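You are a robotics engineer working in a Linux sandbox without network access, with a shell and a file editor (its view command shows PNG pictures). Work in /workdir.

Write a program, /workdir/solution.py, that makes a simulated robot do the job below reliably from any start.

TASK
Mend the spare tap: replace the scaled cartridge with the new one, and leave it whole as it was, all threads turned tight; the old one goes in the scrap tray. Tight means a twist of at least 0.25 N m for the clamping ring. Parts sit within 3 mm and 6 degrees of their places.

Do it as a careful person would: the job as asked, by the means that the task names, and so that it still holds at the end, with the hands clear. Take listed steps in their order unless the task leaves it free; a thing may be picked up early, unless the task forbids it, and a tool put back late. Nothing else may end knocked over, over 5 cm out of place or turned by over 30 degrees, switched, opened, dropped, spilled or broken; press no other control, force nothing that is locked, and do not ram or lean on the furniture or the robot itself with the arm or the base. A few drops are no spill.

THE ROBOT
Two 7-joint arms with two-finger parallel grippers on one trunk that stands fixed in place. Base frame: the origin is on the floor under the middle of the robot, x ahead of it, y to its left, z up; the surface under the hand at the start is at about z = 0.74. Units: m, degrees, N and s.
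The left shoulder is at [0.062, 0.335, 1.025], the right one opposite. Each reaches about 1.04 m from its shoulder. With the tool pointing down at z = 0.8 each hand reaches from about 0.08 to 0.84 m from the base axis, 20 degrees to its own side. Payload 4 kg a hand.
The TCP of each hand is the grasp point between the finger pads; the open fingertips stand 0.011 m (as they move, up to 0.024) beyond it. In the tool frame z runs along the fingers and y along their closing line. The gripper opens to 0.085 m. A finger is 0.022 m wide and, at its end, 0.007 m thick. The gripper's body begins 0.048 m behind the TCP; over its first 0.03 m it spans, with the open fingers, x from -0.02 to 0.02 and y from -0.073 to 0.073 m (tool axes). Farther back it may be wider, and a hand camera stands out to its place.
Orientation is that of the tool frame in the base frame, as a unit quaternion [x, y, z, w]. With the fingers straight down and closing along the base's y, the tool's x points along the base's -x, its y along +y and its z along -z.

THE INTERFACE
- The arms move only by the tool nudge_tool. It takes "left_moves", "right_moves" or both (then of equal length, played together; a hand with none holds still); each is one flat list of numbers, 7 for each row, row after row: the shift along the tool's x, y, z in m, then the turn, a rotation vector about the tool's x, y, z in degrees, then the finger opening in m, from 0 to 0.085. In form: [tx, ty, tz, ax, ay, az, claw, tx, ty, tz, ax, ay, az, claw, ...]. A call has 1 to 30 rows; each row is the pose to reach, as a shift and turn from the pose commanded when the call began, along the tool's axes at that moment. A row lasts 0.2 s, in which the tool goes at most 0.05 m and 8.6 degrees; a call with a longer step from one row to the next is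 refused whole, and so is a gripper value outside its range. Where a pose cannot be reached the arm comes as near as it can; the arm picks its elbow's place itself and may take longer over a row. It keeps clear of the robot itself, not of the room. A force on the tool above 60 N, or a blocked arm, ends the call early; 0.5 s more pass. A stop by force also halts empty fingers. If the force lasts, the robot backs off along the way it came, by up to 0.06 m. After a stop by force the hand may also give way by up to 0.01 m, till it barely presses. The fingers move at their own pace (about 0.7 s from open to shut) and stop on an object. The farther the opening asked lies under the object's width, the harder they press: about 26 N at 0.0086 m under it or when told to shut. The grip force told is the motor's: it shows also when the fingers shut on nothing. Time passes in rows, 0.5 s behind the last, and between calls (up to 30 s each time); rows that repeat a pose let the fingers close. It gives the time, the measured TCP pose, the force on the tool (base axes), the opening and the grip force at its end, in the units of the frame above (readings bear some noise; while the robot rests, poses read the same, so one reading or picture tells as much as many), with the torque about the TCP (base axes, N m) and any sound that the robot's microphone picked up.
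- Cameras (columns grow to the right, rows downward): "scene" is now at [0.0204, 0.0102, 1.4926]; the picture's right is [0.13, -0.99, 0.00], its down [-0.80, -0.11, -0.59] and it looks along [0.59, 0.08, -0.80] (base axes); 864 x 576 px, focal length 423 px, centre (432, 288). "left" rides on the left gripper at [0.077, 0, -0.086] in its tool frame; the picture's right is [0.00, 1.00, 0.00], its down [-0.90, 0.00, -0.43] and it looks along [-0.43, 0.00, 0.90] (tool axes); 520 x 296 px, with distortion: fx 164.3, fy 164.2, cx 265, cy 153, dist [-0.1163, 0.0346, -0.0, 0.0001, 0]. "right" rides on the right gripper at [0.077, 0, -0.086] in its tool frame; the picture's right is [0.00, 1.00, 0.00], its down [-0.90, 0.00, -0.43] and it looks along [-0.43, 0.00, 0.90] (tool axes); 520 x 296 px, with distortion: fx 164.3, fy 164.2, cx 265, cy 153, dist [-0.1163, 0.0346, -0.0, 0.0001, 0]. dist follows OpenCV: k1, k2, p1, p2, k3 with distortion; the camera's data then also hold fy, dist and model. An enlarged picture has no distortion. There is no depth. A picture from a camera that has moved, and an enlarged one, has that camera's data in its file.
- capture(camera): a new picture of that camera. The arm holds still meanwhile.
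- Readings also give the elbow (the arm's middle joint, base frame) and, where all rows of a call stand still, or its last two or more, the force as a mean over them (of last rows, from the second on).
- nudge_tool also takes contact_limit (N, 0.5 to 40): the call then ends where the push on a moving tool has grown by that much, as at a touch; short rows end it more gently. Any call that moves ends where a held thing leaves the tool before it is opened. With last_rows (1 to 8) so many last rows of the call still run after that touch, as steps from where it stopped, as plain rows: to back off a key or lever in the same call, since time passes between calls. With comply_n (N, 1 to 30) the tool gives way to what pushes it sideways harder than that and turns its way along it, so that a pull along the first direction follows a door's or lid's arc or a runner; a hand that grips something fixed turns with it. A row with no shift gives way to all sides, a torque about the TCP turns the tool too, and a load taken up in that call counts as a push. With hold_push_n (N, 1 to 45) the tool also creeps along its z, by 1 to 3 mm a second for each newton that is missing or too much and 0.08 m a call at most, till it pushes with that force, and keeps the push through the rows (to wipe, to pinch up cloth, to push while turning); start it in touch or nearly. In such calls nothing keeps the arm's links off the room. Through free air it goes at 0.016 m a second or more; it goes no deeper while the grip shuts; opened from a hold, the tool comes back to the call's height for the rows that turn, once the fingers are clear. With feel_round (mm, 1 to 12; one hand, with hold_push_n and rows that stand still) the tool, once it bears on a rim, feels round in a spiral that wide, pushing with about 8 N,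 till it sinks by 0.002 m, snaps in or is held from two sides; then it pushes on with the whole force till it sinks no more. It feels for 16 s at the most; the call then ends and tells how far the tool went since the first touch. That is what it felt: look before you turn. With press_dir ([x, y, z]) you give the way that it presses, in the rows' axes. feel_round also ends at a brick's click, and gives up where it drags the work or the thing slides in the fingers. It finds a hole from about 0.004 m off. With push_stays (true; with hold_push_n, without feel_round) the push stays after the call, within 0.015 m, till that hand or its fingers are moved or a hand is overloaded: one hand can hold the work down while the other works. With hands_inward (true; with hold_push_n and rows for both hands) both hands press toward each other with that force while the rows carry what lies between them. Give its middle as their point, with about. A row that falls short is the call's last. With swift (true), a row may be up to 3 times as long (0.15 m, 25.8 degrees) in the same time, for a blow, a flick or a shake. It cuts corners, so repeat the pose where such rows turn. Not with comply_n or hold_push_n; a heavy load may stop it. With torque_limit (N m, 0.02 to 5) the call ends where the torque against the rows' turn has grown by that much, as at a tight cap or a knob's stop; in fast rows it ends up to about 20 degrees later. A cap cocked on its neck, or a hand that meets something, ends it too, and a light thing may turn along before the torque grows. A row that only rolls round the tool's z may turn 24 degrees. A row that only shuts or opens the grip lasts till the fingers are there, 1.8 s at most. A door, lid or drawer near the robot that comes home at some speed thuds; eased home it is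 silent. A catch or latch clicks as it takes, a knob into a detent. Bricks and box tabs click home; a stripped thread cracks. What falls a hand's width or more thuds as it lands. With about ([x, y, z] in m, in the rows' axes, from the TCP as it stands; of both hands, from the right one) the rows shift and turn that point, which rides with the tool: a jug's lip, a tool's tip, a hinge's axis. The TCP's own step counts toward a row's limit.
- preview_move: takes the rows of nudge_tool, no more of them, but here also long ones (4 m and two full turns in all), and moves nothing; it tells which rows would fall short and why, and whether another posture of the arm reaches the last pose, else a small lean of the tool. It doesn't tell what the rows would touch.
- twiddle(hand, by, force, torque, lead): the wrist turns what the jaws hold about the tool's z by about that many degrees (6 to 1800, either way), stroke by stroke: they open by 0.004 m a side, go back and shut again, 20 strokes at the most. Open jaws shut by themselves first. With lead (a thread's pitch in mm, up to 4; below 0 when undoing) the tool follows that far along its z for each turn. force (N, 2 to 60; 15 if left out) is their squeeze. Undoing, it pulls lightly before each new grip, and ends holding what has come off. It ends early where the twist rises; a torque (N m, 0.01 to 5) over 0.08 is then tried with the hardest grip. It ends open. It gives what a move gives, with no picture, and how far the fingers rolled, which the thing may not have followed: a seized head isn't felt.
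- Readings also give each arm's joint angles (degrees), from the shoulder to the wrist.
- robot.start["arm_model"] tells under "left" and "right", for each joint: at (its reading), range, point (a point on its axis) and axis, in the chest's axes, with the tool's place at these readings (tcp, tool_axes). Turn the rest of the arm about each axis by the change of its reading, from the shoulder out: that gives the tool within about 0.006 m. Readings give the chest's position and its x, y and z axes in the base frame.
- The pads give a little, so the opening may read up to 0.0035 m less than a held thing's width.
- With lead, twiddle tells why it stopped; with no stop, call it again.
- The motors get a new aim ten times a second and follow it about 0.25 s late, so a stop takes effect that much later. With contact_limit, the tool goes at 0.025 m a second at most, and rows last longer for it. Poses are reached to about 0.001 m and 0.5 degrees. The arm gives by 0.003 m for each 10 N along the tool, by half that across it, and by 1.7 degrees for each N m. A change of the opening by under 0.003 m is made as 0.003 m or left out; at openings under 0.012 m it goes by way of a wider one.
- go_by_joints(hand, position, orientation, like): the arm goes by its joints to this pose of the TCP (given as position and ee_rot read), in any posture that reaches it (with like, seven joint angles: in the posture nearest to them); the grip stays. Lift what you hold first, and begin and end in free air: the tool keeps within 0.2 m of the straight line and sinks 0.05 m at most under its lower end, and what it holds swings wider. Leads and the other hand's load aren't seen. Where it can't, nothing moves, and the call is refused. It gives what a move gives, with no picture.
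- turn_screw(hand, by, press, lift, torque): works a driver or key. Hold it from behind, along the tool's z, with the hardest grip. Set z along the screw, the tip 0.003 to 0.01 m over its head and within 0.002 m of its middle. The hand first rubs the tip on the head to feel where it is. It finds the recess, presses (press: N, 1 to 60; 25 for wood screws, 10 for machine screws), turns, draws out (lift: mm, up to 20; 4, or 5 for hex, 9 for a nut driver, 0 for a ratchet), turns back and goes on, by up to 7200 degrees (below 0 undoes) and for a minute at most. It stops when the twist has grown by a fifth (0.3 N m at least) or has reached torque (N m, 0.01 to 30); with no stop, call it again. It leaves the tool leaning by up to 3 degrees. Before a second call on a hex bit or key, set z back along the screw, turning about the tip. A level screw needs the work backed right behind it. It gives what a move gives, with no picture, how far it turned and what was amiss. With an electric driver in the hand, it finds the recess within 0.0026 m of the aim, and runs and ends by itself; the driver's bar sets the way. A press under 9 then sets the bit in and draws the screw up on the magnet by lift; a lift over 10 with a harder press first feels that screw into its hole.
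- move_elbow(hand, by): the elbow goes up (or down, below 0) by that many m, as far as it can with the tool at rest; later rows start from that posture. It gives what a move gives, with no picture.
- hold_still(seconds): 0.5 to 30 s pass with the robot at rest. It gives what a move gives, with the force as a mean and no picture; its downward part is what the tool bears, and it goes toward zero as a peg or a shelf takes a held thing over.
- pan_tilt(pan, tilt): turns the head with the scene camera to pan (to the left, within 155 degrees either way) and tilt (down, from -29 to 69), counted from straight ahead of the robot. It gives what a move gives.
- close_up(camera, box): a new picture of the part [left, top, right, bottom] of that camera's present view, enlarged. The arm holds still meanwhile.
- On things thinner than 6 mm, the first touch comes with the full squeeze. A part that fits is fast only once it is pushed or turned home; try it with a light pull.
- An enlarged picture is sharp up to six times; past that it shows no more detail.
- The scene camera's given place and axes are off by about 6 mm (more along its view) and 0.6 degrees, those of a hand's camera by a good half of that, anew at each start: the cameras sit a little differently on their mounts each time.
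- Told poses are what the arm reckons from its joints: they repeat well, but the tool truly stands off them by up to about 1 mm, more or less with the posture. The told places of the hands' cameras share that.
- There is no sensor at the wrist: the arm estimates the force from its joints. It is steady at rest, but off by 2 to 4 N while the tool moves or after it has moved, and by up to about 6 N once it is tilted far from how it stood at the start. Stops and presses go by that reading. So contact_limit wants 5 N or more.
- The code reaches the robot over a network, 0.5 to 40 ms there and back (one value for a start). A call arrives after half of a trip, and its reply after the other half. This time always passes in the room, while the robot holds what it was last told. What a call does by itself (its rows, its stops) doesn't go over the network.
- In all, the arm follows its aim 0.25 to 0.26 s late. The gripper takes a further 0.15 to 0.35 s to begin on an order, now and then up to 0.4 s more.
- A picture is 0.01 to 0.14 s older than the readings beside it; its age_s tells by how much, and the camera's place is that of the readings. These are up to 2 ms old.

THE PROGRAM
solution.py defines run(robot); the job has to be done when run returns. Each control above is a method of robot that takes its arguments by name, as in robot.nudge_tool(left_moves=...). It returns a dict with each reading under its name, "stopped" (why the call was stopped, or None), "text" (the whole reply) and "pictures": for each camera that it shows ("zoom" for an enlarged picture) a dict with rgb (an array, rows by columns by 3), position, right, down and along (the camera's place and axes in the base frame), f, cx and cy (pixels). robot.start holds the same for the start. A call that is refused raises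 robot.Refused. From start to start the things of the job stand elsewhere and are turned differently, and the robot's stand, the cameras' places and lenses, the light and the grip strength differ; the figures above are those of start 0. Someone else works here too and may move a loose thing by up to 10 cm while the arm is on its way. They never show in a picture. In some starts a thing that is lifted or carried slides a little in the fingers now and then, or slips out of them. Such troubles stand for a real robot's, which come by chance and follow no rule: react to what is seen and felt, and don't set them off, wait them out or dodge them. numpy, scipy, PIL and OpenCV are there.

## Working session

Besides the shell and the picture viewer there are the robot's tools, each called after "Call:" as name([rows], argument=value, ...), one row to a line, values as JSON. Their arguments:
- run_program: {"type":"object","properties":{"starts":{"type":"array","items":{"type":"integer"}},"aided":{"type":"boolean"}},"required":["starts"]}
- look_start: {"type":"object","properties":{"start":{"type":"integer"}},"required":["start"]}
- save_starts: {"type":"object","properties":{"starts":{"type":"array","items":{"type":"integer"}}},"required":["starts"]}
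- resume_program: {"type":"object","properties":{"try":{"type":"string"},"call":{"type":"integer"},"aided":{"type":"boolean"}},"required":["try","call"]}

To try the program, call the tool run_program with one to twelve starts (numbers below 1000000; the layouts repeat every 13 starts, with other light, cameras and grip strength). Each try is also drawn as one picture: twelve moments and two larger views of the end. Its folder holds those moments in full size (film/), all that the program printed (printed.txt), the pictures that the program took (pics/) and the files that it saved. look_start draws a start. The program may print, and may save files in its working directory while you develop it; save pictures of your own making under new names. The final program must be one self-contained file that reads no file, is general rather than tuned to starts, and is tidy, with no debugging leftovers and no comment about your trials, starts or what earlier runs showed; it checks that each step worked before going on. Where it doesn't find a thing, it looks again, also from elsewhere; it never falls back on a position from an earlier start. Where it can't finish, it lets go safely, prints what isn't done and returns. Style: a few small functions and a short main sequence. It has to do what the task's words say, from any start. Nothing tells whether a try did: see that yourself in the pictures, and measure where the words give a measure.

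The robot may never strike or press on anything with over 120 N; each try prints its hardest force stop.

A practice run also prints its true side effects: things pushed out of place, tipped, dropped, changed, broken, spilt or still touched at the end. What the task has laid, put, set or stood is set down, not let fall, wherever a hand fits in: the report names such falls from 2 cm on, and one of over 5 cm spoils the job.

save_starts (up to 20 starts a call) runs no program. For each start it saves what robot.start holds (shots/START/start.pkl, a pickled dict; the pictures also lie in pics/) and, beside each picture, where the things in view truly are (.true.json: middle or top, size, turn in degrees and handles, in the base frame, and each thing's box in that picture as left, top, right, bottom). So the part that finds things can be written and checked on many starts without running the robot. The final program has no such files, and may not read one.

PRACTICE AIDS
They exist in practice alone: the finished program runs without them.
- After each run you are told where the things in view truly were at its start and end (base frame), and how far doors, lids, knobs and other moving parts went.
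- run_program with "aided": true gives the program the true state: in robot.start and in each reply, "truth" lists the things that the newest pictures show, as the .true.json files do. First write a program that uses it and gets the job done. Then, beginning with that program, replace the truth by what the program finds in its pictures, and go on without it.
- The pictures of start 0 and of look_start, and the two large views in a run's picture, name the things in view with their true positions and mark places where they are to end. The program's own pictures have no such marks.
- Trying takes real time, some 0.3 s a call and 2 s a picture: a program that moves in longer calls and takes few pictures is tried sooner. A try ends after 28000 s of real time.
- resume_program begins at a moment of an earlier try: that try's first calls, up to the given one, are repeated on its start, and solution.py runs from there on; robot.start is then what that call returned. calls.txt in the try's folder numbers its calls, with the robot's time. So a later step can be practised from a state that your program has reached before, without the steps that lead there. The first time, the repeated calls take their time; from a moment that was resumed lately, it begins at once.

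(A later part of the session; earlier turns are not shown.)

```bash
cd /workdir && cat src/c_things.py src/d_arm.py src/e_job.py
```

```text
# ------------------------------------------------------------------ the things of the job

UPRIGHT, ON_SIDE, UPSIDE_DOWN = (0, 0, 0), (0, -90, 0), (0, 180, 0)


class Thing:
    """waist: height and width at which it is held; faces: in how many directions it can be held;
    seat: its foot's height in the tap; entry: how far above the seat it has to be lined up."""

    def __init__(self, name, solids, colour="plain", waist=(0, 0), faces=12, seat=0, entry=0, rests=(UPRIGHT,)):
        self.name, self.solids, self.colour, self.skin = name, solids, colour, skin(solids)
        self.waist, self.faces, self.seat, self.entry, self.rests = waist, faces, seat, entry, rests
        self.middle = (self.skin.min(0) + self.skin.max(0)) / 2
        self.pose, self.lost = None, True

    def place(self):
        return apply(self.pose, self.middle)

    def rested(self, m, floor):
        """The pose, raised or lowered onto a floor."""
        return up(floor - apply(m, self.skin)[:, 2].min()) @ m

    def attitudes(self):
        """The ways in which it can lie on a floor, with its middle over the origin."""
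        for tilt in self.rests:
            alike = tilt != ON_SIDE and self.faces > 2
            for heading in [0] if alike else range(0, 360, 12):
                yield self.rested(pose(heading=heading) @ pose(tilt=tilt) @ pose(-self.middle), 0)


def cartridge(name, colour):
    solids = [lathe((17.5, 0), (17.5, 36)), lathe((12.5, 50), smooth=((12.5, 36), (11.5, 51))),
              box((-4.4, 4.4), (-4.4, 4.4), (51, 71)), box((17, 20.3), (-2.3, 2.3), (28, 36))]
    return Thing(name, solids, colour, (0.061, 0.009), 4, seat=0.092, entry=0.036, rests=(UPRIGHT, ON_SIDE))


def lever():
    handle = moved(pose((0.02, 0, 0.0165), tilt=(0, -3, 0)), [box((0, 65), (-7, 7), (0, 4.5))])
    solids = [lathe((21.7, 2), (18.7, 25.2), smooth=((19, 0), (21.7, 20.5), (9, 25.8))), *handle]
    return Thing("lever", solids, "plain", (0.010, 0.044), 2, seat=0.144, entry=0.019,
                 rests=(UPRIGHT, UPSIDE_DOWN, (90, 8, 8), (-90, 8, -8)))


def shroud():
    solids = [lathe((26.5, 0), (26.5, 19), (13.2, 27), (24.5, 0))]
    return Thing("shroud", solids, "plain", (0.010, 0.053), seat=0.116, entry=0.017,
                 rests=(UPRIGHT, ON_SIDE, UPSIDE_DOWN))


def ring():
    solids = [lathe((23.2, 0), (23.2, 15), (13, 15), (20.8, 0))]
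    return Thing("clamping ring", solids, "brass", (0.008, 0.0475), seat=0.118, entry=0.012,
                 rests=(UPRIGHT, ON_SIDE, UPSIDE_DOWN))


def tap():
    spout = moved(pose((0, 0, 0.062), tilt=(0, 79, 0)), [lathe(smooth=((10.5, 20), (10.5, 128)), sides=24)])
    return Thing("tap", [box((-64, 105), (-61, 61), (0, 27.5)), lathe((26.5, 27.5), (26.5, 116.5)),
                         lathe((20.4, 116.5), (20.4, 128), (18.6, 128)), *spout], faces=1)


def tray():
    floor, whole = box((-46, 46), (-56, 56), (1, 4)), lathe((13, 0), (13, 24), (10.5, 24), sides=24, stretch=(37, 47))
    thing = Thing("scrap tray", [floor, whole], faces=2)
    thing.skin = thing.skin[(abs(thing.skin[:, :2]) > (0.045, 0.055)).any(1) | (thing.skin[:, 2] < 0.005)]
    return thing


def board():
    return Thing("board", [box((-265, 265), (-135, 135), (0, 8))], "red", faces=2)


# ------------------------------------------------------------------ an arm

WIDE, UPPER_ARM, FOREARM = 0.085, 0.421, 0.315


def fingertips(opening):
    """How far the fingertips stand beyond the TCP."""
    return np.interp(opening, [0.025, 0.045, 0.053, 0.07, WIDE], [0.0243, 0.022, 0.0208, 0.017, 0.011])


@functools.cache
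def hand_shape(opening):
    """The hand's solids in the tool frame, the camera last, and points all over them."""
    half, tip = opening * 500, fingertips(opening) * 1000
    solids = [box((-wide, wide), (side * half, side * (half + thick)), (start, end))
              for side in (-1, 1)
              for wide, thick, start, end in ((11, 7, tip - 38, tip), (11, 14, tip - 38, tip - 16), (14, 31, -48, tip - 38))]
    solids += [box((-20, 20), (-half - 31, half + 31), (-78, -48)), lathe((45, -78), (45, -160)),
               box((30, 102), (-62, 62), (-125, -80))]
    return solids, skin(solids)


class Arm:
    """One arm. Its heading is the direction in which its camera stands out."""

    def __init__(self, job, side):
        self.job, self.side, self.sign = job, side, 1 if side == "left" else -1
        self.shoulder = np.array([0.06, 0.33 * self.sign, 1.025])
        self.lens = job.reply["pictures"][side]
        self.mount, self.mount_error = inv(self.pose) @ camera_pose(self.lens), np.eye(4)
        self.opening = WIDE
        self.part = self.hold = self.held_width = None

    def read(self, name):
        return self.job.reply[f"{self.side}_{name}"]

    @property
    def pose(self):
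        return pose(self.read("position"), tilt=Rotation.from_quat(self.read("ee_rot")).as_rotvec(degrees=True))

    @property
    def wrist(self):
        """The last joint's angle, counted as a roll about the tool's z."""
        return self.read("joint angles")[6] * self.sign

    def bearing(self, place):
        return np.degrees(np.arctan2(*(place - self.shoulder)[1::-1]))

    def over(self, place, heading=None):
        """The hand pointing down at a place, by default with the wrist at ease."""
        return pose(place, self.bearing(place) - 60 * self.sign if heading is None else heading) @ FLIP

    def wrist_angles(self, m):
        """The last three joints' angles at a pose with the elbow up, or None out of reach."""
        x, y, z = reach = apply(m, np.array([0, 0, -0.31])) - self.shoulder
        length = norm(reach)
        if not 0.25 < length < 0.728:
            return None
        slope = np.arccos(z / length) + np.arccos((FOREARM ** 2 + length ** 2 - UPPER_ARM ** 2) / (2 * FOREARM * length))
        forearm = Rotation.from_euler("ZY", [np.arctan2(y, x), slope])
        swing, bend, twist = (forearm.inv() * Rotation.from_matrix(m[:3, :3])).as_euler("ZYZ", degrees=True)
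        return swing, bend, wrap(twist + 180)

    def strain(self, m):
        """How far from ease the wrist is at a pose; infinite if it should not go there."""
        swing, bend, twist = self.wrist_angles(m) or (0, 0, 0)
        return abs(twist - 60 * self.sign) + abs(swing) if abs(swing) < 100 and 25 < bend < 114 and abs(twist) < 150 else np.inf

    def raise_elbow(self):
        """Long turns of the hand drag the elbow sideways; bring it back up."""
        across = np.cross((0, 0, 1), apply(self.pose, np.array([0, 0, -0.31])) - self.shoulder)
        if abs((self.read("elbow") - self.shoulder) @ across) > 0.04 * norm(across):
            self.job.reply = self.job.robot.move_elbow(hand=self.side, by=0.3)
            log_move(self, self.pose, {"elbow": 1})  #dev
            self.check_hold()

    def path(self, goal, step):
        """Poses from here to the goal, rolling the way that the wrist allows."""
        start = self.pose
        change = inv(start) @ goal
        turn = Rotation.from_matrix(change[:3, :3])
        roll = np.degrees(2 * np.arctan2(*turn.as_quat()[2:]))
        swing = (turn * Rotation.from_euler("z", -roll, degrees=True)).as_rotvec(degrees=True)
        if abs(wrap(roll)) > 20:
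            roll = wrap(self.wrist + roll) - self.wrist
        else:
            roll = wrap(roll)
        count = 1 + int(max(norm(change[:3, 3]) / step, np.hypot(roll, norm(swing)) / 8))
        return [start @ pose(change[:3, 3] * s, roll * s, swing * s) for s in np.linspace(0, 1, count + 1)]

    def follow(self, poses, **options):
        """Go from the first pose through the others. Tells whether something stopped the arm."""
        for first in range(0, len(poses) - 1, 30):
            rows = [inv(poses[first]) @ m for m in poses[first + 1:first + 31]]
            moves = [float(v) for m in rows for v in
                     (*m[:3, 3], *Rotation.from_matrix(m[:3, :3]).as_rotvec(degrees=True), self.opening)]
            self.job.reply = self.job.robot.nudge_tool(**{f"{self.side}_moves": moves}, **options)
            log_move(self, poses[-1], options)  #dev
            self.check_hold()
            if self.job.reply["stopped"]:
                return True
        return False

    def check_hold(self):
        if self.part:
            part, self.part.pose = self.part, self.pose @ self.hold
            if self.read("width") < 0.004 or "left the tool" in (self.job.reply["stopped"] or ""):
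                part.lost = True
                self.grip(self.held_width + 0.02)
                raise Mishap(f"the {part.name} slipped out of the hand")

    def move(self, goal, step=0.025, **options):
        return self.follow(self.path(goal, step), **options)

    def feel(self, goal, force=6):
        """Move slowly. Tells whether the hand touched something on the way."""
        return self.move(goal, 0.004, contact_limit=force)

    def line_up(self, goal):
        """Come down to the goal in steps, each of which makes up for the last one's error."""
        for height in (0.008, 0.003, 0):
            self.move(up(height) @ goal)

    def roll(self, angle, step=22, **options):
        """Turn about the tool's z alone; clockwise, seen from above, when pointing down."""
        count = 1 + int(abs(angle) / step)
        return self.follow([pose(heading=a) for a in np.linspace(0, angle, count + 1)], **options)

    def stay(self, rows=1, **options):
        return self.follow([np.eye(4)] * (rows + 1), **options)

    def grip(self, opening):
        self.opening, self.part = min(round(opening, 3), WIDE), None
        self.stay()

    def let_go(self):
        """Open the fingers and lift them clear."""
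        self.grip(self.read("width") + 0.02)
        self.move(up(0.045) @ self.pose)

    def look(self, points):
        """An enlarged picture of these points from the hand's camera."""
        seen = apply(inv(self.pose @ self.mount), points)
        rays = seen[:, :2] / np.maximum(seen[:, 2:], 0.03)
        squares = (rays ** 2).sum(1, keepdims=True).clip(0, 2)
        bend = 1 + self.lens["dist"][0] * squares + self.lens["dist"][1] * squares ** 2
        at = rays * bend * self.lens["f"] + (self.lens["cx"], self.lens["cy"])
        picture = Picture(self.job.close_up(self.side, at, self.lens), self.mount_error)
        picture.screens = moved(self.pose, hand_shape(round(max(self.read("width"), 0), 3))[0][:-2])
        return picture


# ------------------------------------------------------------------ what is known of the bench

class Job:
    def __init__(self, robot):
        self.robot, self.reply = robot, robot.start
        self.arms = [Arm(self, "left"), Arm(self, "right")]
        self.arm = self.busy = None
        self.table = 0.74
        self.board, self.tap, self.tray = board(), tap(), tray()
        self.lever, self.shroud, self.ring = lever(), shroud(), ring()
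        self.old, self.new = cartridge("scaled cartridge", "plain"), cartridge("new cartridge", "blue")
        self.things = [self.board, self.tap, self.tray, self.lever, self.shroud, self.ring, self.old, self.new]
        self.fitted = {part: up(part.seat) for part in (self.old, self.ring, self.shroud, self.lever)}

    def close_up(self, camera, pixels, whole):
        size = np.array(whole["rgb"].shape[1::-1])
        low = np.clip(pixels.min(0) - 8, 0, size - 50)
        high = np.clip(pixels.max(0) + 8, low + 50, size)
        return self.robot.close_up(camera=camera, box=[int(v) for v in (*low, *high)])["pictures"]["zoom"]

    def shape(self, thing):
        """A thing's solids; the tap's include the parts fitted to it."""
        parts = self.fitted.items() if thing is self.tap else ()
        return thing.solids + [s for part, m in parts for s in moved(m, part.solids)]

    def note(self, thing, m):
        thing.pose, thing.lost = m, False
        for part, seat in self.fitted.items() if thing is self.tap else ():
            part.pose, part.lost = m @ seat, False

    def others(self, thing):
        return [t for t in self.things[1:] if t is not thing and not t.lost]

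    def obstacles(self, without=None):
        points = [apply(t.pose, t.skin) for t in self.others(without)]
        return cKDTree(np.concatenate(points + [np.zeros((1, 3))]))

    def floors(self, place, doubt=0.0, without=None):
        """The heights of the surfaces that may lie under a place."""
        points = place + grid((-doubt, 0, doubt), (-doubt, 0, doubt))
        heights = np.full(len(points), self.table)
        for thing in (self.board, self.tray, self.tap):
            if thing is not without and not thing.lost:
                deck, local = thing.solids[0].corners, apply(inv(thing.pose), points)
                heights[((local > deck.min(0)) & (local < deck.max(0)))[:, :2].all(1)] = thing.pose[2, 3] + deck[:, 2].max()
        return sorted(set(heights))

    def on_axis(self, part):
        """Whether the part is in or on top of the tap."""
        return gap(part.pose, self.tap.pose) < 0.02 and part.pose[2, 3] > self.tap.pose[2, 3] + 0.07


def clearance(obstacles, points):
    return min(obstacles.query(points, distance_upper_bound=0.05)[0].min(), 0.05)


def arc(job, arm, goal):
    """Poses from here to the goal, raised as far as the things in the way demand."""
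    obstacles = job.obstacles(arm.part)
    body = [hand_shape(round(max(opening, 0), 3))[1] for opening in (arm.read("width"), arm.opening)[:1 if arm.part else 2]]
    body = np.concatenate(body + ([apply(arm.hold, arm.part.skin)] if arm.part else []))
    line, needed = arm.path(goal, 0.025), []
    for m in line:
        points = apply(m, body)
        rise = max(0, job.table + 0.03 - points[:, 2].min())
        while clearance(obstacles, points + (0, 0, rise)) < 0.012:
            rise += 0.005
        needed.append(m[2, 3] + rise)
    ridge = np.minimum(np.maximum.accumulate(needed), np.maximum.accumulate(needed[::-1])[::-1])
    ridge, poses = maximum_filter1d(ridge, 5), line[:1]
    for m, height in zip([line[0], *line, line[-1]], [ridge[0], *ridge, needed[-1]]):
        climb = height - poses[-1][2, 3]
        poses += [up(h - m[2, 3]) @ m for h in np.linspace(height - climb, height, 2 + int(abs(climb) / 0.025))[1:]]
    return poses


def travel(job, arm, goal):
    """Go to the goal, or as near above it as is clear. The other arm makes way first."""
    if job.busy not in (arm, None):
        rest(job, job.busy)
    job.busy, poses = arm, arc(job, arm, goal)
    if arm.follow(poses):
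        raise Mishap("the arm met something on its way")
    arm.raise_elbow()
    if norm(arm.pose[:3, 3] - poses[-1][:3, 3]) > 0.006:
        arm.move(poses[-1])


def rest(job, arm):
    travel(job, arm, arm.over(arm.shoulder + (0.3, 0, 0.06)))
    job.busy = None
```

```bash
cd /workdir && cat src/f_find.py src/g_handle.py
```

```text
# ------------------------------------------------------------------ finding things

SEEN = 0.33


def judge(job, picture, thing, guesses, radius, spread, grain=0.0015, frame=None):
    """(match, pose) of a thing in a picture; no match if the colour there is not the thing's."""
    screens = picture.screens
    picture.screens = screens + [s for t in job.others(thing) if t is not job.tray
                                 and not (thing is job.tap and t in job.fitted) for s in moved(t.pose, t.solids)]
    match, m = fit(picture, job.shape(thing), guesses, radius, spread, grain, frame)
    inside = apply(m, thing.skin[::5] * 0.85 + thing.middle * 0.15)
    share = picture.colour(thing.colour, inside).mean()
    log_fit(job, picture, thing, match, m, share)  #dev
    picture.screens = screens
    return (match if share > 0.25 else 0), m


def around(thing, margin):
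    points = apply(thing.pose, thing.skin[::9])
    return np.concatenate([points + shift for shift in grid((-margin, margin), (-margin, margin))])


def look_at(job, arm, thing):
    """A picture of a thing; of the tap, its top and the block behind it."""
    if thing is job.tap:
        return arm.look(apply(thing.pose, grid((-0.04, 0.04), (-0.04, 0.04)).repeat(2, 0) + [(0, 0, 0.09), (0, 0, 0.17)] * 4))
    return arm.look(around(thing, 0.012))


def confirm(job, picture, thing, radius=0.012):
    """Measure a thing near where it is thought to be."""
    guesses, fixture = [thing.pose], thing in (job.tap, job.tray)
    if not fixture and not job.on_axis(thing):
        guesses = [thing.rested(thing.pose, floor) for floor in job.floors(thing.place(), 0.02)]
    match, m = judge(job, picture, thing, guesses, radius, FLAT)
    if not fixture:
        better, n = judge(job, picture, thing, [m, thing.pose], 0.003, UNEVEN)
        if better > match + 0.08 and (abs(n[2, 3] - m[2, 3]) > 0.003 or abs(tilt_of(n) - tilt_of(m)) > 4):
            match, m = better, n
    if match < SEEN:
        thing.lost = True
        raise Mishap(f"the {thing.name} is not where it was")
    job.note(thing, m)


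def arm_for(job, place):
    return job.arm if job.arm.strain(job.arm.over(place)) < np.inf else job.arms[int(place[1] < 0)]


def camera_over(job, arm, place, height, aside=0.0):
    """Bring a hand's camera over a place, or as near to that as the arm reaches."""
    goal = arm.over(np.array([*place[:2], height])) @ pose((aside - arm.mount[0, 3], 0, 0))
    away = goal[:3, 3] + (0, 0, 0.31) - arm.shoulder
    limit = np.sqrt(0.72 ** 2 - away[2] ** 2)
    goal[:2, 3] -= away[:2] * max(0, 1 - limit / norm(away[:2]))
    travel(job, arm, goal)


def guesses_on_tap(job, part):
    """Ways in which the part might have fallen back on the tap."""
    tilts = [UPRIGHT] + [(15 * np.cos(a), 15 * np.sin(a), 0) for a in np.arange(6) * np.pi / 3]
    return [job.tap.pose @ pose((0, 0, part.seat + height), tilt=tilt)
            for height in np.arange(0, 0.04, 0.006) for tilt in tilts]


def find(job, picture, thing, cells, radius):
    """(match, pose) of the thing within the radius of one of these places, however it lies."""
    attitudes, guesses, found = list(thing.attitudes()), [], [(0, None)]
    for cell in cells:
        patch = cell + grid(*[np.linspace(-0.04, 0.04, 30)] * 2) + (0, 0, 0.015)
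        if picture.colour(thing.colour, patch).mean() > 0.01:
            guesses += [pose((*cell[:2], floor)) @ m for floor in job.floors(cell, radius, thing) for m in attitudes]
    if guesses:
        found.append(judge(job, picture, thing, guesses, radius, FLAT, radius / 10))
    if thing.seat and min(gap(pose(cell), job.tap.pose) for cell in cells) < 0.045:
        found.append(judge(job, picture, thing, guesses_on_tap(job, thing), 0.006, UNEVEN))
    return max(found, key=lambda f: f[0])


def search(job, thing):
    """Look for a thing from above, first where it was last and then all over the bench."""
    last = thing.place() if thing.pose is not None else job.board.place()
    tiles = apply(job.board.pose, grid(np.arange(-0.4, 0.41, 0.2), np.arange(-0.3, 0.11, 0.2)))
    for centre in [last, *sorted(tiles, key=lambda t: norm(t - last))]:
        centre = np.array([*centre[:2], job.table])
        arm = arm_for(job, centre + (0, 0, 0.1))
        camera_over(job, arm, centre, job.table + 0.23)
        picture = arm.look(centre + grid((-0.15, 0.15), (-0.15, 0.15)) + (0, 0, 0.02))
        match, m = find(job, picture, thing, centre + grid(*[np.arange(-0.09, 0.1, 0.06)] * 2), 0.03)
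        if match > SEEN and identify(job, thing, m):
            return
    raise Stuck(f"the {thing.name} was not found")


def identify(job, thing, m):
    """Check a find from close by, and tell which way a standing cartridge's lug points."""
    if thing not in (job.tap, job.tray):
        thing.pose = m
        arm = arm_for(job, thing.place())
        camera_over(job, arm, thing.place(), thing.place()[2] + 0.07, 0 if thing.faces == 4 else 0.07)
        picture = look_at(job, arm, thing)
        match, m = find(job, picture, thing, [thing.place()], 0.015)
        if match < SEEN:
            return False
    if thing.faces == 4 and tilt_of(m) < 45:
        _, m = judge(job, picture, thing, [m @ pose(heading=h) for h in range(0, 90, 10)], 0.0015, FLAT)
        lug = grid((0.019, 0.0195), (-0.001, 0, 0.001)) + (0, 0, 0.036)
        m = max((m @ pose(heading=h) for h in range(0, 360, 90)), key=lambda n: picture.colour(thing.colour, apply(n, lug)).mean())
        log_lug(job, picture, thing, m, lug)  #dev
    job.note(thing, m)
    return True


def biggest_patch(picture, colour, height):
    """Where the biggest patch of a colour lies on a level plane: its outline's points, or None."""
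    xs, ys = np.arange(0.2, 1.0, 0.003), np.arange(-0.7, 0.7, 0.003)
    mask = picture.colour(colour, (grid(xs, ys) + (0, 0, height)).reshape(len(xs), len(ys), 3)) > 0.5
    mask = cv2.morphologyEx(mask.astype(np.uint8), cv2.MORPH_OPEN, np.ones((3, 3)))
    mask = cv2.morphologyEx(mask, cv2.MORPH_CLOSE, np.ones((25, 25)))
    patches = cv2.findContours(mask, cv2.RETR_EXTERNAL, cv2.CHAIN_APPROX_NONE)[0]
    if patches:
        columns, rows = max(patches, key=cv2.contourArea)[:, 0].T
        return np.transpose([xs[rows], ys[columns]]).astype(np.float32)


def find_board(job):
    for pan in (None, 0, 25, -25):
        if pan is not None:
            job.reply = job.robot.pan_tilt(pan=pan, tilt=50)
        shot = job.robot.capture(camera="scene")["pictures"]["scene"]
        patch = biggest_patch(Picture(shot), "red", job.table + 0.008)
        if patch is not None:
            middle, sides, angle = cv2.minAreaRect(patch)
            if abs(max(sides) - 0.53) < 0.08:
                heading = (angle + 90 * (sides[1] > sides[0])) % 180 - 180
                job.note(job.board, pose((*middle, job.table), heading))
                return shot
    raise Stuck("the work board was not found")


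def survey(job):
    """Find the board, tap, tray and new cartridge roughly, with the head's camera."""
    for arm in job.arms:
        rest(job, arm)
    shot = find_board(job)
    region = apply(job.board.pose, grid((-0.3, 0.3), (-0.28, 0.2)))
    at = Picture(shot).pixels(np.concatenate([region, region + (0, 0, 0.1)]))
    picture = Picture(job.close_up("scene", np.transpose([at.real, at.imag]), shot))
    for thing, turn in ((job.tap, 360), (job.tray, 180)):
        guesses = [job.board.pose @ pose((x, 0, 0.008), h) for x in (-0.13, 0.13) for h in range(0, turn, 15)]
        match, m = judge(job, picture, thing, guesses, 0.13, FLAT, 0.004)
        if match > 0.2:
            job.note(thing, m)
            picture.blank(apply(m, thing.skin))
    patch = biggest_patch(picture, "blue", job.table + 0.025)
    if patch is not None:
        job.new.pose = pose((*patch.mean(0), job.table))
    job.arm = job.arms[int(job.board.pose[1, 3] < 0)]
    if job.tap.lost:
        search(job, job.tap)
    job.arm = job.arms[int(job.tap.pose[1, 3] < 0)]


def calibrate(job):
    """Feel how high the tap is, and see it from both sides to learn how the hand's camera sits."""
    arm, tap, rough = job.arm, job.tap, job.tap.pose
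    top, turns = 0.170, [(180, 0.05), (0, 0.05), (0, 0.01)]

    def above(turn, height):
        return arm.over(apply(tap.pose, np.array([0, 0, top + height])), heading_of(tap.pose) + turn + 90 - 90 * arm.sign)

    if tap.lost:
        search(job, tap)
    arm.opening = 0.0
    travel(job, arm, above(0, 0.06))
    confirm(job, look_at(job, arm, tap), tap, 0.04)
    arm.move(above(0, 0.04))
    if not arm.feel(above(0, 0.005)):
        raise Mishap("the tap's top was not felt")
    rise = arm.pose[2, 3] - fingertips(0) - top - tap.pose[2, 3]
    log(f"rise {rise:.4f} tcp z {arm.pose[2, 3]:.4f}")  #dev
    job.table += rise
    job.note(tap, up(rise) @ tap.pose)
    arm.opening, pictures = WIDE, []
    arm.move(above(0, 0.05))
    for turn, height in turns:
        arm.roll(wrap(arm.wrist + heading_of(arm.pose) - heading_of(above(turn, height))) - arm.wrist)
        arm.raise_elbow()
        arm.move(above(turn, height))
        pictures.append(look_at(job, arm, tap))

    def error(x):
        return changed(np.eye(4), x[:6] * (2, 2, 3, 0.3, 0.3, 0.3))

    def poses(x):
        return [p.camera @ inv(error(x)) @ inv(p.camera) @ changed(tap.pose, x[6:] @ np.diag(FLAT)[FLAT > 0]) for p in pictures]

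    x = adjust(pictures, job.shape(tap), poses, 9, 0.007)
    matches = [p.match(job.shape(tap), m)[0] for p, m in zip(pictures, poses(x))]
    log(f"calibration {x[:6] * (2, 2, 3, 0.3, 0.3, 0.3)} {np.array(matches)}")  #dev
    for p, m in zip(pictures, poses(x)): log_fit(job, p, tap, p.match(job.shape(tap), m)[0], m, 1)  #dev
    if min(matches) < SEEN:
        raise Mishap("the tap was not seen well")
    arm.mount_error = arm.mount_error @ error(x)
    job.note(tap, changed(tap.pose, x[6:] @ np.diag(FLAT)[FLAT > 0]))
    shift = tap.pose[:3, 3] - rough[:3, 3]
    for thing in (job.board, job.tray, job.new):
        if thing.pose is not None and norm(shift) < 0.03:
            thing.pose = pose(shift) @ thing.pose


# ------------------------------------------------------------------ picking up and setting down

def grips(part, leans):
    """Ways to hold the part as it lies: (the hand's pose in the part's frame, width, lean)."""
    lying = 45 < tilt_of(part.pose) < 135
    for lean in leans:
        height, width = (0.018, 0.035) if part.faces == 4 and (lying or lean) else part.waist
        room = width / 2 if lying else min(height, 0.010)
        bite = min(0.012, (room - 0.0015 - 0.011 * abs(np.sin(np.radians(lean)))) / np.cos(np.radians(lean)))
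        centre, first = apply(part.pose, np.array([0, 0, height])), heading_of(part.pose, 2 if lying else 0)
        for heading in first + np.arange(0, 360, 180 if lying else 360 / part.faces):
            hand = pose(centre, heading) @ pose(tilt=(0, lean, 0)) @ FLIP @ up(bite - fingertips(width))
            yield inv(part.pose) @ hand, width, lean


def cost(obstacles, arm, hand, width):
    """How awkward a pose of the hand is; infinite if it is out of reach or touches something."""
    points = apply(hand, hand_shape(round(width + 0.02, 3))[1])
    room = min(clearance(obstacles, points + (0, 0, rise)) for rise in (0, 0.02, 0.04))
    if room < 0.005 or arm.strain(up(0.04) @ hand) == np.inf:
        return np.inf
    return arm.strain(hand) + 5000 * max(0, 0.02 - room)


def best_grip(job, arms, part, options, goal=None):
    """The handiest (arm, grip, width) for these options, or None."""
    obstacles, ranked = job.obstacles(part), []
    for arm, (grip, width, lean) in itertools.product(arms, list(options)):
        price = cost(obstacles, arm, part.pose @ grip, width) + 5 * abs(lean) + 400 * (arm is not job.arm)
        ranked.append((price + (0 if goal is None else arm.strain(goal @ grip)), arm, grip, width))
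    price, *choice = min(ranked, key=lambda r: r[0], default=(np.inf,))
    return choice if price < np.inf else None


def pick(job, part, arm, grip, width):
    """Look once more from just above, then go down and close on the part."""
    thing = job.tap if part in job.fitted else part
    arm.opening = round(width + 0.02, 3)
    for _ in range(3):
        travel(job, arm, up(0.04) @ part.pose @ grip)
        before = part.pose
        confirm(job, look_at(job, arm, thing), thing)
        if gap(before, part.pose) < 0.006:
            break
    arm.move(up(0.025) @ part.pose @ grip)
    if arm.feel(part.pose @ grip, 8) and arm.pose[2, 3] > (part.pose @ grip)[2, 3] + 0.003:
        thing.lost = True
        raise Mishap(f"the fingers met something above the {part.name}")
    arm.grip(0)
    if abs(arm.read("width") - width) > 0.004:
        thing.lost = True
        arm.let_go()
        raise Mishap(f"the fingers missed the {part.name}")
    hold = inv(arm.pose) @ part.pose
    arm.part, arm.held_width = part, arm.read("width")
    arm.hold = pose((0, -(hold @ grip)[1, 3], 0)) @ hold


def free_spot(job, arm, attitudes):
    """A pose for the held part on the table before the board, clear of everything else."""
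    part, obstacles, ranked = arm.part, job.obstacles(arm.part), []
    for spot in apply(job.board.pose, grid(np.arange(-0.27, 0.28, 0.03), (-0.2, -0.25))):
        for attitude in attitudes:
            m = part.rested(pose(spot) @ attitude, job.table)
            price = job.arm.strain(job.arm.over(spot + (0, 0, 0.12))) + 1000 * (gap(m, job.tap.pose) + 0.3 * gap(m, part.pose))
            ranked.append((price + arm.strain(m @ inv(arm.hold)), m))
    for price, m in sorted(ranked, key=lambda r: r[0]):
        if price < np.inf and clearance(obstacles, apply(m, part.skin)) > 0.045 \
                and cost(obstacles, arm, m @ inv(arm.hold), arm.held_width) < np.inf:
            return m
    raise Stuck(f"there is no free place for the {part.name}")


def set_down(job, arm, goal):
    """Lower the held part till it stands, and let go."""
    part, hand = arm.part, goal @ inv(arm.hold)
    travel(job, arm, up(0.022) @ hand)
    for _ in range(3):
        if arm.pose[2, 3] > hand[2, 3] + 0.002:
            arm.feel(up(-0.008) @ hand)
    log(f"set down {part.name} high {arm.pose[2, 3] - hand[2, 3]:.4f}")  #dev
    part.pose = up(goal[2, 3] - part.pose[2, 3]) @ part.pose
    arm.let_go()


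def park(job, arm, turn=np.eye(4)):
    """Set the held part down on a free spot, after turning it over as told."""
    attitude = turn @ arm.part.pose
    attitude[:3, 3] = 0
    nearest = min(((pose(heading=h) @ pose(tilt=tilt)) for tilt in arm.part.rests for h in range(0, 360, 2)),
                  key=lambda m: angle_between(m, attitude))
    headings = range(0, 360, 30) if arm.part.faces > 2 else (0, 180)
    set_down(job, arm, free_spot(job, arm, [pose(heading=h) @ nearest for h in headings]))


def turn_up(job, part):
    """Give a fallen part a quarter turn toward upright. Tells whether a hand could get at it."""
    options = [(g, w, 0) for g, w, _ in grips(part, [30]) if tilt_of(part.pose) > 135 or g[2, 0] > 0]
    choice = best_grip(job, job.arms, part, options)
    if choice:
        pick(job, part, *choice)
        arm = choice[0]
        park(job, arm, pose(tilt=90 * arm.pose[:3, 1]))
        part.lost = True
    return bool(choice)


def lay_ready(job, part, goal=None):
    """Bring the part to stand where the working hand can take it from above; gives that grip."""
    for _ in range(6):
        for arm in job.arms:
            if arm.part:
                park(job, arm)
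        for thing in (job.tap, part):
            if thing.lost:
                search(job, thing)
        if tilt_of(part.pose) < 45:
            if choice := best_grip(job, [job.arm], part, grips(part, [0]), goal):
                return choice
        elif turn_up(job, part):
            continue
        choice = best_grip(job, job.arms, part, grips(part, [0, 20, -20, 35, -35]))
        if not choice:
            break
        pick(job, part, *choice)
    raise Stuck(f"no hand can get at the {part.name}")
```

```bash
cd /workdir && cat src/h_steps.py src/z_dev.py; cat dev/build.py dev/ed.py dev/show.py dev/vis.py
```

```text
# ------------------------------------------------------------------ the steps

PITCH, THREAD, STROKE = 0.0015, 1110, 155


def take_off(job, part):
    """Pull a part off the tap and stand it on the table."""
    arm = job.arm
    if not arm.part:
        if part.lost and part not in job.fitted:
            search(job, part)
        if not job.on_axis(part):
            return
        pick(job, part, *lay_ready(job, part))
    if part in job.fitted:
        del job.fitted[part]
        arm.move(up(0.02) @ arm.pose, 0.006)
    park(job, arm)


def stroke_start(job, wrist):
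    """Open the fingers, roll back to that wrist angle and take the ring again, on the tap's axis."""
    arm, ring = job.arm, job.ring
    arm.grip(ring.waist[1] + 0.014)
    arm.roll(wrist - arm.wrist)
    arm.raise_elbow()
    confirm(job, look_at(job, arm, job.tap), job.tap)
    goal = arm.over(ring.pose[:3, 3] + (0, 0, fingertips(ring.waist[1]) + 0.002), heading_of(arm.pose))
    for _ in range(3):
        if norm(arm.pose[:3, 3] - goal[:3, 3]) > 0.0007:
            arm.move(goal)
    arm.grip(0)
    if abs(arm.read("width") - ring.waist[1]) > 0.003:
        raise Mishap("the fingers missed the ring")


def turn_ring(job, angle, **options):
    """Roll the hand with the ring. Gives how far it went and whether something stopped it."""
    arm, ring = job.arm, job.ring
    start = heading_of(arm.pose)
    stopped = arm.roll(angle, **options)
    turned = (start - heading_of(arm.pose) + 15 * np.sign(angle)) % (360 * np.sign(angle)) - 15 * np.sign(angle)
    height = np.clip(job.fitted[ring][2, 3] - turned / 360 * PITCH, ring.seat, ring.seat + THREAD / 360 * PITCH)
    job.fitted[ring] = up(height)
    log(f"turned {turned:.0f} stopped {stopped} ring z {height - ring.seat:.4f}")  #dev
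    return turned, stopped


def unscrew(job, ring):
    arm, undone = job.arm, 0
    pick(job, ring, *lay_ready(job, ring))
    arm.part = None
    while undone < 2.5 * THREAD:
        arm.move(up(0.0015) @ arm.pose)
        undone -= turn_ring(job, -STROKE - arm.wrist)[0]
        if undone > THREAD + 20:
            arm.part, arm.hold = ring, inv(arm.pose) @ job.tap.pose @ job.fitted[ring]
            if not arm.feel(up(0.008) @ arm.pose):
                del job.fitted[ring]
                return
        stroke_start(job, STROKE)
    raise Stuck("the clamping ring does not come off")


def scrap(job, part):
    """Set the old cartridge down in the tray, as near its middle as the arm reaches."""
    arm, tray = job.arm, job.tray
    if tray.lost:
        search(job, tray)
    if not arm.part:
        pick(job, part, *lay_ready(job, part))
    job.fitted.pop(part, None)
    spots = sorted(grid(*[np.linspace(-0.024, 0.024, 9)] * 2), key=norm)
    for _ in range(3):
        goals = [pose(apply(tray.pose, spot + (0, 0, 0.004)), heading_of(part.pose)) for spot in spots]
        goal = min(goals, key=lambda m: arm.strain(up(0.04) @ m @ inv(arm.hold)) == np.inf)
        travel(job, arm, up(0.04) @ goal @ inv(arm.hold))
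        before = tray.pose
        confirm(job, look_at(job, arm, tray), tray, 0.024)
        if gap(before, tray.pose) < 0.004:
            break
    set_down(job, arm, goal)


def sight(job, arm):
    """With a part over the tap, measure how it sits in the hand and where the tap is."""
    part, picture = arm.part, look_at(job, arm, job.tap)
    pads = arm.pose @ up(0.012)
    guesses = [changed(part.pose, np.array([0, 0, z, 0, tilt, 0]), pads) for z in (0, 4, 8) for tilt in (0, 10, -10)]
    match, m = judge(job, picture, part, guesses, 0.003, IN_HAND, frame=pads)
    log_hold(arm, m)  #dev
    if match > SEEN:
        part.pose, arm.hold = m, inv(arm.pose) @ m
    confirm(job, picture, job.tap)
    return match > SEEN


def put_on(job, part, proud):
    """Lower a part onto the tap till it rests, at most so far above its seat; it stays in the hand."""
    arm, tap = job.arm, job.tap

    def hand(height):
        heading = heading_of(part.pose if part.faces == 12 else tap.pose)
        return pose(apply(tap.pose, np.array([0, 0, part.seat + height])), heading) @ inv(arm.hold)

    def too_high():
        log(f"put_on {part.name} high {arm.pose[2, 3] - hand(0)[2, 3]:.4f} off {arm.pose[:2, 3] - hand(0)[:2, 3]}")  #dev
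        return arm.pose[2, 3] - hand(0)[2, 3] > proud

    if tap.lost:
        search(job, tap)
    if not arm.part:
        pick(job, part, *lay_ready(job, part, None if part.faces == 12 else tap.pose))
    travel(job, arm, hand(part.entry + 0.014))
    if not sight(job, arm) or tilt_of(arm.hold @ FLIP) > 6:
        park(job, arm)
        part.lost = True
        raise Mishap(f"the {part.name} sat askew in the hand")
    arm.line_up(hand(part.entry + 0.003))
    arm.feel(hand(-0.003))
    if too_high():
        arm.stay(2, hold_push_n=10, feel_round=3)
    if too_high():
        park(job, arm)
        part.lost = True
        raise Mishap(f"the {part.name} did not go on")


def note_fitted(job, part, height=0.0):
    job.fitted[part] = up(part.seat + height)
    job.note(job.tap, job.tap.pose)


def insert(job, part):
    put_on(job, part, 0.004)
    job.arm.let_go()
    note_fitted(job, part)


def press_on(job, part):
    """Put a push-fit part on and press it till it snaps home, if need be rocking it a little."""
    arm = job.arm
    put_on(job, part, 0.006)
    rocking = [pose(tilt=(2 * np.cos(a), 2 * np.sin(a), 0)) for a in np.arange(9) * np.pi / 4]
    for force, rows in ((25, [np.eye(4)] * 5), (30, rocking + [np.eye(4)])):
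        arm.follow([np.eye(4)] + rows, hold_push_n=force, about=(inv(arm.pose) @ part.pose)[:3, 3].tolist())
        if "snap" in job.reply["text"]:
            arm.let_go()
            return note_fitted(job, part)
    arm.move(up(0.045) @ arm.pose)
    park(job, arm)
    raise Mishap(f"the {part.name} did not snap home")


def twists(arm, count):
    """The torques read while the hand turns on clockwise in very small steps."""
    for _ in range(count):
        arm.roll(1.5)
        yield arm.read("wrist_torque")[2]


def tighten(arm, idle):
    """Turn on while the ring resists. Tells whether it bears a twist well above the one asked for."""
    felt = []
    for twist in twists(arm, 20):
        felt.append(twist - idle)
        if felt[-1] > 0.62 or len(felt) > 3 and not 0.1 < np.mean(felt[-3:]) < 0.35:
            break
    return felt[-1] > 0.62 or np.mean(felt[-3:]) >= 0.35


def screw_on(job, ring):
    arm, done, idle = job.arm, 0, None
    if ring not in job.fitted:
        put_on(job, ring, 0.0085)
        note_fitted(job, ring, THREAD / 360 * PITCH)
    while done < 2 * THREAD:
        stroke_start(job, -STROKE)
        arm.move(up(-0.0025) @ arm.pose)
        if idle is None:
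            idle = np.mean(list(twists(arm, 4)))
            log(f"idle {idle:.2f} grip {arm.read('gripper_force')}")  #dev
        for _ in range(4):
            left, fast = STROKE - arm.wrist, THREAD - 150 - done
            if left < 25:
                break
            turned, stopped = turn_ring(job, min(left, fast) if fast > 25 else left, step=20 if fast > 25 else 6, torque_limit=0.3)
            done += turned
            if stopped and tighten(arm, idle):
                log(f"tight after {done:.0f}")  #dev
                arm.let_go()
                return note_fitted(job, ring)
    raise Stuck("the clamping ring did not get tight")


def inspect(job):
    arm = job.arm
    travel(job, arm, arm.over(apply(job.tap.pose, np.array([0, 0, 0.22])), heading_of(arm.pose)))
    confirm(job, look_at(job, arm, job.tap), job.tap)


def attempt(job, step, *parts):
    for _ in range(6):
        try:
            return step(job, *parts)
        except Mishap as mishap:
            print(f"Trying again: {mishap}.")
            log_mishap(job, mishap)  #dev
    raise Stuck("it went wrong too often")


def run(robot):
    robot = Spy(robot)  #dev
    job = Job(robot)
    steps = [(survey,), (calibrate,), (lay_ready, job.new),
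             (take_off, job.lever), (take_off, job.shroud), (unscrew, job.ring), (take_off, job.ring),
             (scrap, job.old), (insert, job.new), (screw_on, job.ring),
             (press_on, job.shroud), (press_on, job.lever), (inspect,)]
    try:
        for step in steps:
            log_step(job, step)  #dev
            attempt(job, *step)
        print("The tap is mended.")
    except Stuck as reason:
        print(f"Not done: {reason}.")
    if job.busy:
        rest(job, job.busy)
    log_end(job)  #dev


# ---- development logging
import time, pickle, traceback
np.set_printoptions(precision=4, suppress=True, linewidth=170)
LOG, FITS, STATE = [], [], {"truth": {}, "t": 0, "calls": 0, "t0": time.time(), "pic": 0}
NAMES = {"lever": "mixer lever", "shroud": "domed shroud", "tap": "spare tap"}
def log(text, loud=False):
    line = f"{STATE['calls']:4d} {STATE['t']:6.1f} {text}"
    with open("log.txt", "a") as f: f.write(line + "\n")
    if loud: print(line)
class Spy:
    def __init__(s, robot): s._r = robot
    def __getattr__(s, name):
        a = getattr(s._r, name)
        if name in ("start", "Refused"): return a
        def call(**kw):
            r = a(**kw); STATE["calls"] += 1; STATE["t"] = r.get("time", STATE["t"])
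            if "pictures" in r and r["pictures"]:
                STATE["pic"] = STATE["calls"] + 1
                STATE["truth"] = {t["name"]: t for t in r.get("truth", [])}
            return r
        return call
def log_move(arm, goal, options):
    r = arm.job.reply; m = arm.pose
    extra = [l[:100] for l in r["text"].split("\n") if not l.startswith(("left_", "right_", "chest", "head", "time")) and "joints allow" not in l]
    err = (m[:3, 3] - goal[:3, 3]) * 1000 if goal[2, 3] > 0.1 else ""
    log(f"   {arm.side[0]} p={m[:3, 3]} h={heading_of(m):.1f} tilt={180 - tilt_of(m):.1f} err={err if isinstance(err, str) else err.round(1)} F={arm.read('wrist_force')} Tz={arm.read('wrist_torque')[2]} w={arm.read('width')} wr={arm.wrist:.0f} q56={arm.read('joint angles')[4]:.0f},{arm.read('joint angles')[5]:.0f} {options or ''} {extra or ''}")
def log_fit(job, picture, thing, match, m, share):
    t = STATE["truth"].get(NAMES.get(thing.name, thing.name)); text = ""
    if t and "centre" in t:
        solids = thing.solids
        pts = apply(m, np.concatenate([s.corners for s in solids])); mid = (pts.min(0) + pts.max(0)) / 2
        if thing.name == "tap": mid = apply(m, np.array([0.033, 0, 0.064]))
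        text = f"TRUE {t['centre']} yaw {t.get('yaw')} tilt {t.get('tilt')} err={((mid - t['centre']) * 1000).round(1)}"
    log(f"FIT {len(FITS)} {thing.name} match={match:.2f} col={share:.2f} p={m[:3, 3]} h={heading_of(m):.1f} tilt={tilt_of(m):.1f} {text}")
    if thing.name == "tap": log("TRUTH " + "; ".join(f"{n[:7]} {v.get('centre')} y{v.get('yaw')} t{v.get('tilt')}" for n, v in STATE["truth"].items() if n in ("clamping ring", "new cartridge")))
    pts, *_ = picture.outline(job.shape(thing), m)
    FITS.append(dict(name=thing.name, match=match, pose=m, camera=picture.camera, call=picture.call, told=picture.told, all=STATE["truth"], px=picture.pixels(pts).astype(np.complex64), truth=t,
                     fitted={p.name: s for p, s in job.fitted.items()}, hands=[(a.pose, a.read("width"), a.part and a.part.name) for a in job.arms]))
    with open("fits.pkl", "wb") as f: pickle.dump(FITS, f)
def log_lug(job, picture, thing, m, lug):
    log(f"LUG {[round(float(picture.colour(thing.colour, apply(m @ pose(heading=h), lug)).mean()), 2) for h in range(0, 360, 90)]} heading {heading_of(thing.pose):.1f} TRUE {STATE['truth'].get(thing.name, {}).get('yaw')}-90")
def log_hold(arm, m):
    d = inv(arm.pose) @ m @ inv(arm.hold); new = inv(arm.pose) @ m
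    log(f"HOLD {arm.part.name} shift {((new[:3, 3] - arm.hold[:3, 3]) * 1000).round(1)} turn {Rotation.from_matrix(d[:3, :3]).as_rotvec(degrees=True).round(1)} now {(new[:3, 3] * 1000).round(1)}")
def log_step(job, step):
    log(f"STEP {step[0].__name__} {step[1].name if len(step) > 1 else ''} real {time.time() - STATE['t0']:.0f}")
def log_mishap(job, mishap):
    log(f"MISHAP {mishap}", True)
def log_end(job):
    log(f"END real {time.time() - STATE['t0']:.0f}", True)
import sys, re, glob
final = "final" in sys.argv
files = sorted(glob.glob("/workdir/src/[a-y]_*.py")) + ([] if final else ["/workdir/src/z_dev.py"])
s = "".join(open(f).read() for f in files)
if final: s = "".join(l for l in s.splitlines(True) if not l.rstrip().endswith("#dev"))
open("/workdir/solution.py", "w").write(s)
compile(s, "solution.py", "exec"); print(len(s.splitlines()), "lines")
def sub(p, a, b):
    p = "/workdir/src/" + p
    s = open(p).read(); assert s.count(a) == 1, (p, a, s.count(a)); open(p, 'w').write(s.replace(a, b))
def between(p, a, b, new):
    p = "/workdir/src/" + p
    s = open(p).read(); i = s.index(a); j = s.index(b, i) if b else len(s); open(p, 'w').write(s[:i] + new + s[j:])
"""show.py run fit [fit...] : overlays of logged fits"""
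from vis import *
import pickle
run = glob.glob(f"/workdir/runs/{sys.argv[1]}*")[0]
F = pickle.load(open(run + "/fits.pkl", "rb")); ims = []
for k in sys.argv[2:]:
    bare = k.endswith("b"); f = F[int(k.rstrip("b"))]
    im = cv2.imread(picfile(run, f["call"] - 1))
    s = 640 / im.shape[1] if im.shape[1] / im.shape[0] > 640 / 440 else 440 / im.shape[0]
    im = cv2.resize(np.clip(im * 1.25, 0, 255).astype(np.uint8), None, fx=s, fy=s, interpolation=cv2.INTER_CUBIC)
    for z in [] if bare else (f["px"] + 0.5 + 0.5j) * s - 0.5 - 0.5j:
        cv2.circle(im, (int(z.real * 16), int(z.imag * 16)), 12, (0, 255, 0), -1, cv2.LINE_AA, 4)
    cv2.putText(im, f"{k} {f['name']} {f['match']:.2f}", (4, 16), 0, 0.55, (0, 255, 255), 1, cv2.LINE_AA)
    ims.append(im)
sheet(ims, 2 if len(ims) <= 4 else 3)
import sys, json, glob, os
import numpy as np, cv2
np.set_printoptions(precision=4, suppress=True, linewidth=170)
def lib(*names):
    g = {}
    src = "".join(open(f"/workdir/src/{n}.py").read() for n in names)
    exec(compile(src, "lib", "exec"), g)
    return g
def load(path):
    if not os.path.exists(path): path = glob.glob(path)[0]
    d = json.load(open(path[:-4] + ".json"))
    d["rgb"] = cv2.imread(path)[..., ::-1].copy()
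    return d
def draw(g, pic, items, scale=2, edges=False, gain=1.3):
    im = cv2.resize(np.clip(pic.rgb[..., ::-1] * gain, 0, 255).astype(np.uint8), None, fx=scale, fy=scale, interpolation=cv2.INTER_CUBIC)
    if edges:
        e = cv2.resize(np.abs(pic.edges).astype(np.float32), None, fx=scale, fy=scale, interpolation=cv2.INTER_NEAREST)[..., None] * 0.8
        im = (im * (1 - e) + np.array([255, 0, 255]) * e).astype(np.uint8)
    for solids, m in items:
        pts, *_ = pic.outline(solids, m)
        for z in (pic.pixels(pts) + 0.5 + 0.5j) * scale - 0.5 - 0.5j:
            cv2.circle(im, (int(z.real * 16), int(z.imag * 16)), 16, (0, 255, 0), -1, cv2.LINE_AA, 4)
    return im
def sheet(ims, cols, out="/tmp/m.png"):
    h, w = max(i.shape[0] for i in ims), max(i.shape[1] for i in ims)
    ims = [cv2.copyMakeBorder(i, 0, h - i.shape[0], 0, w - i.shape[1], 0) for i in ims]
    while len(ims) % cols: ims.append(np.zeros_like(ims[0]))
    cv2.imwrite(out, np.vstack([np.hstack(ims[i:i + cols]) for i in range(0, len(ims), cols)]))
def picfile(run, call):
    calls = [int(l.split()[0]) for l in open(run + "/calls.txt") if "close_up" in l]
    return sorted(glob.glob(run + "/pics/*zoom.png"), key=lambda f: int(os.path.basename(f).split("_")[0]))[calls.index(call)]
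def fitpic(g, run, k):
    import pickle
    run = glob.glob(f"/workdir/runs/{run}*")[0]
    f = pickle.load(open(run + "/fits.pkl", "rb"))[k]
    p = g["Picture"](load(picfile(run, f["call"] - 1))); p.camera = f["camera"]
    return p, f
def full():
    os.chdir("/tmp"); g = {}; exec(open("/workdir/solution.py").read(), g); return g
```

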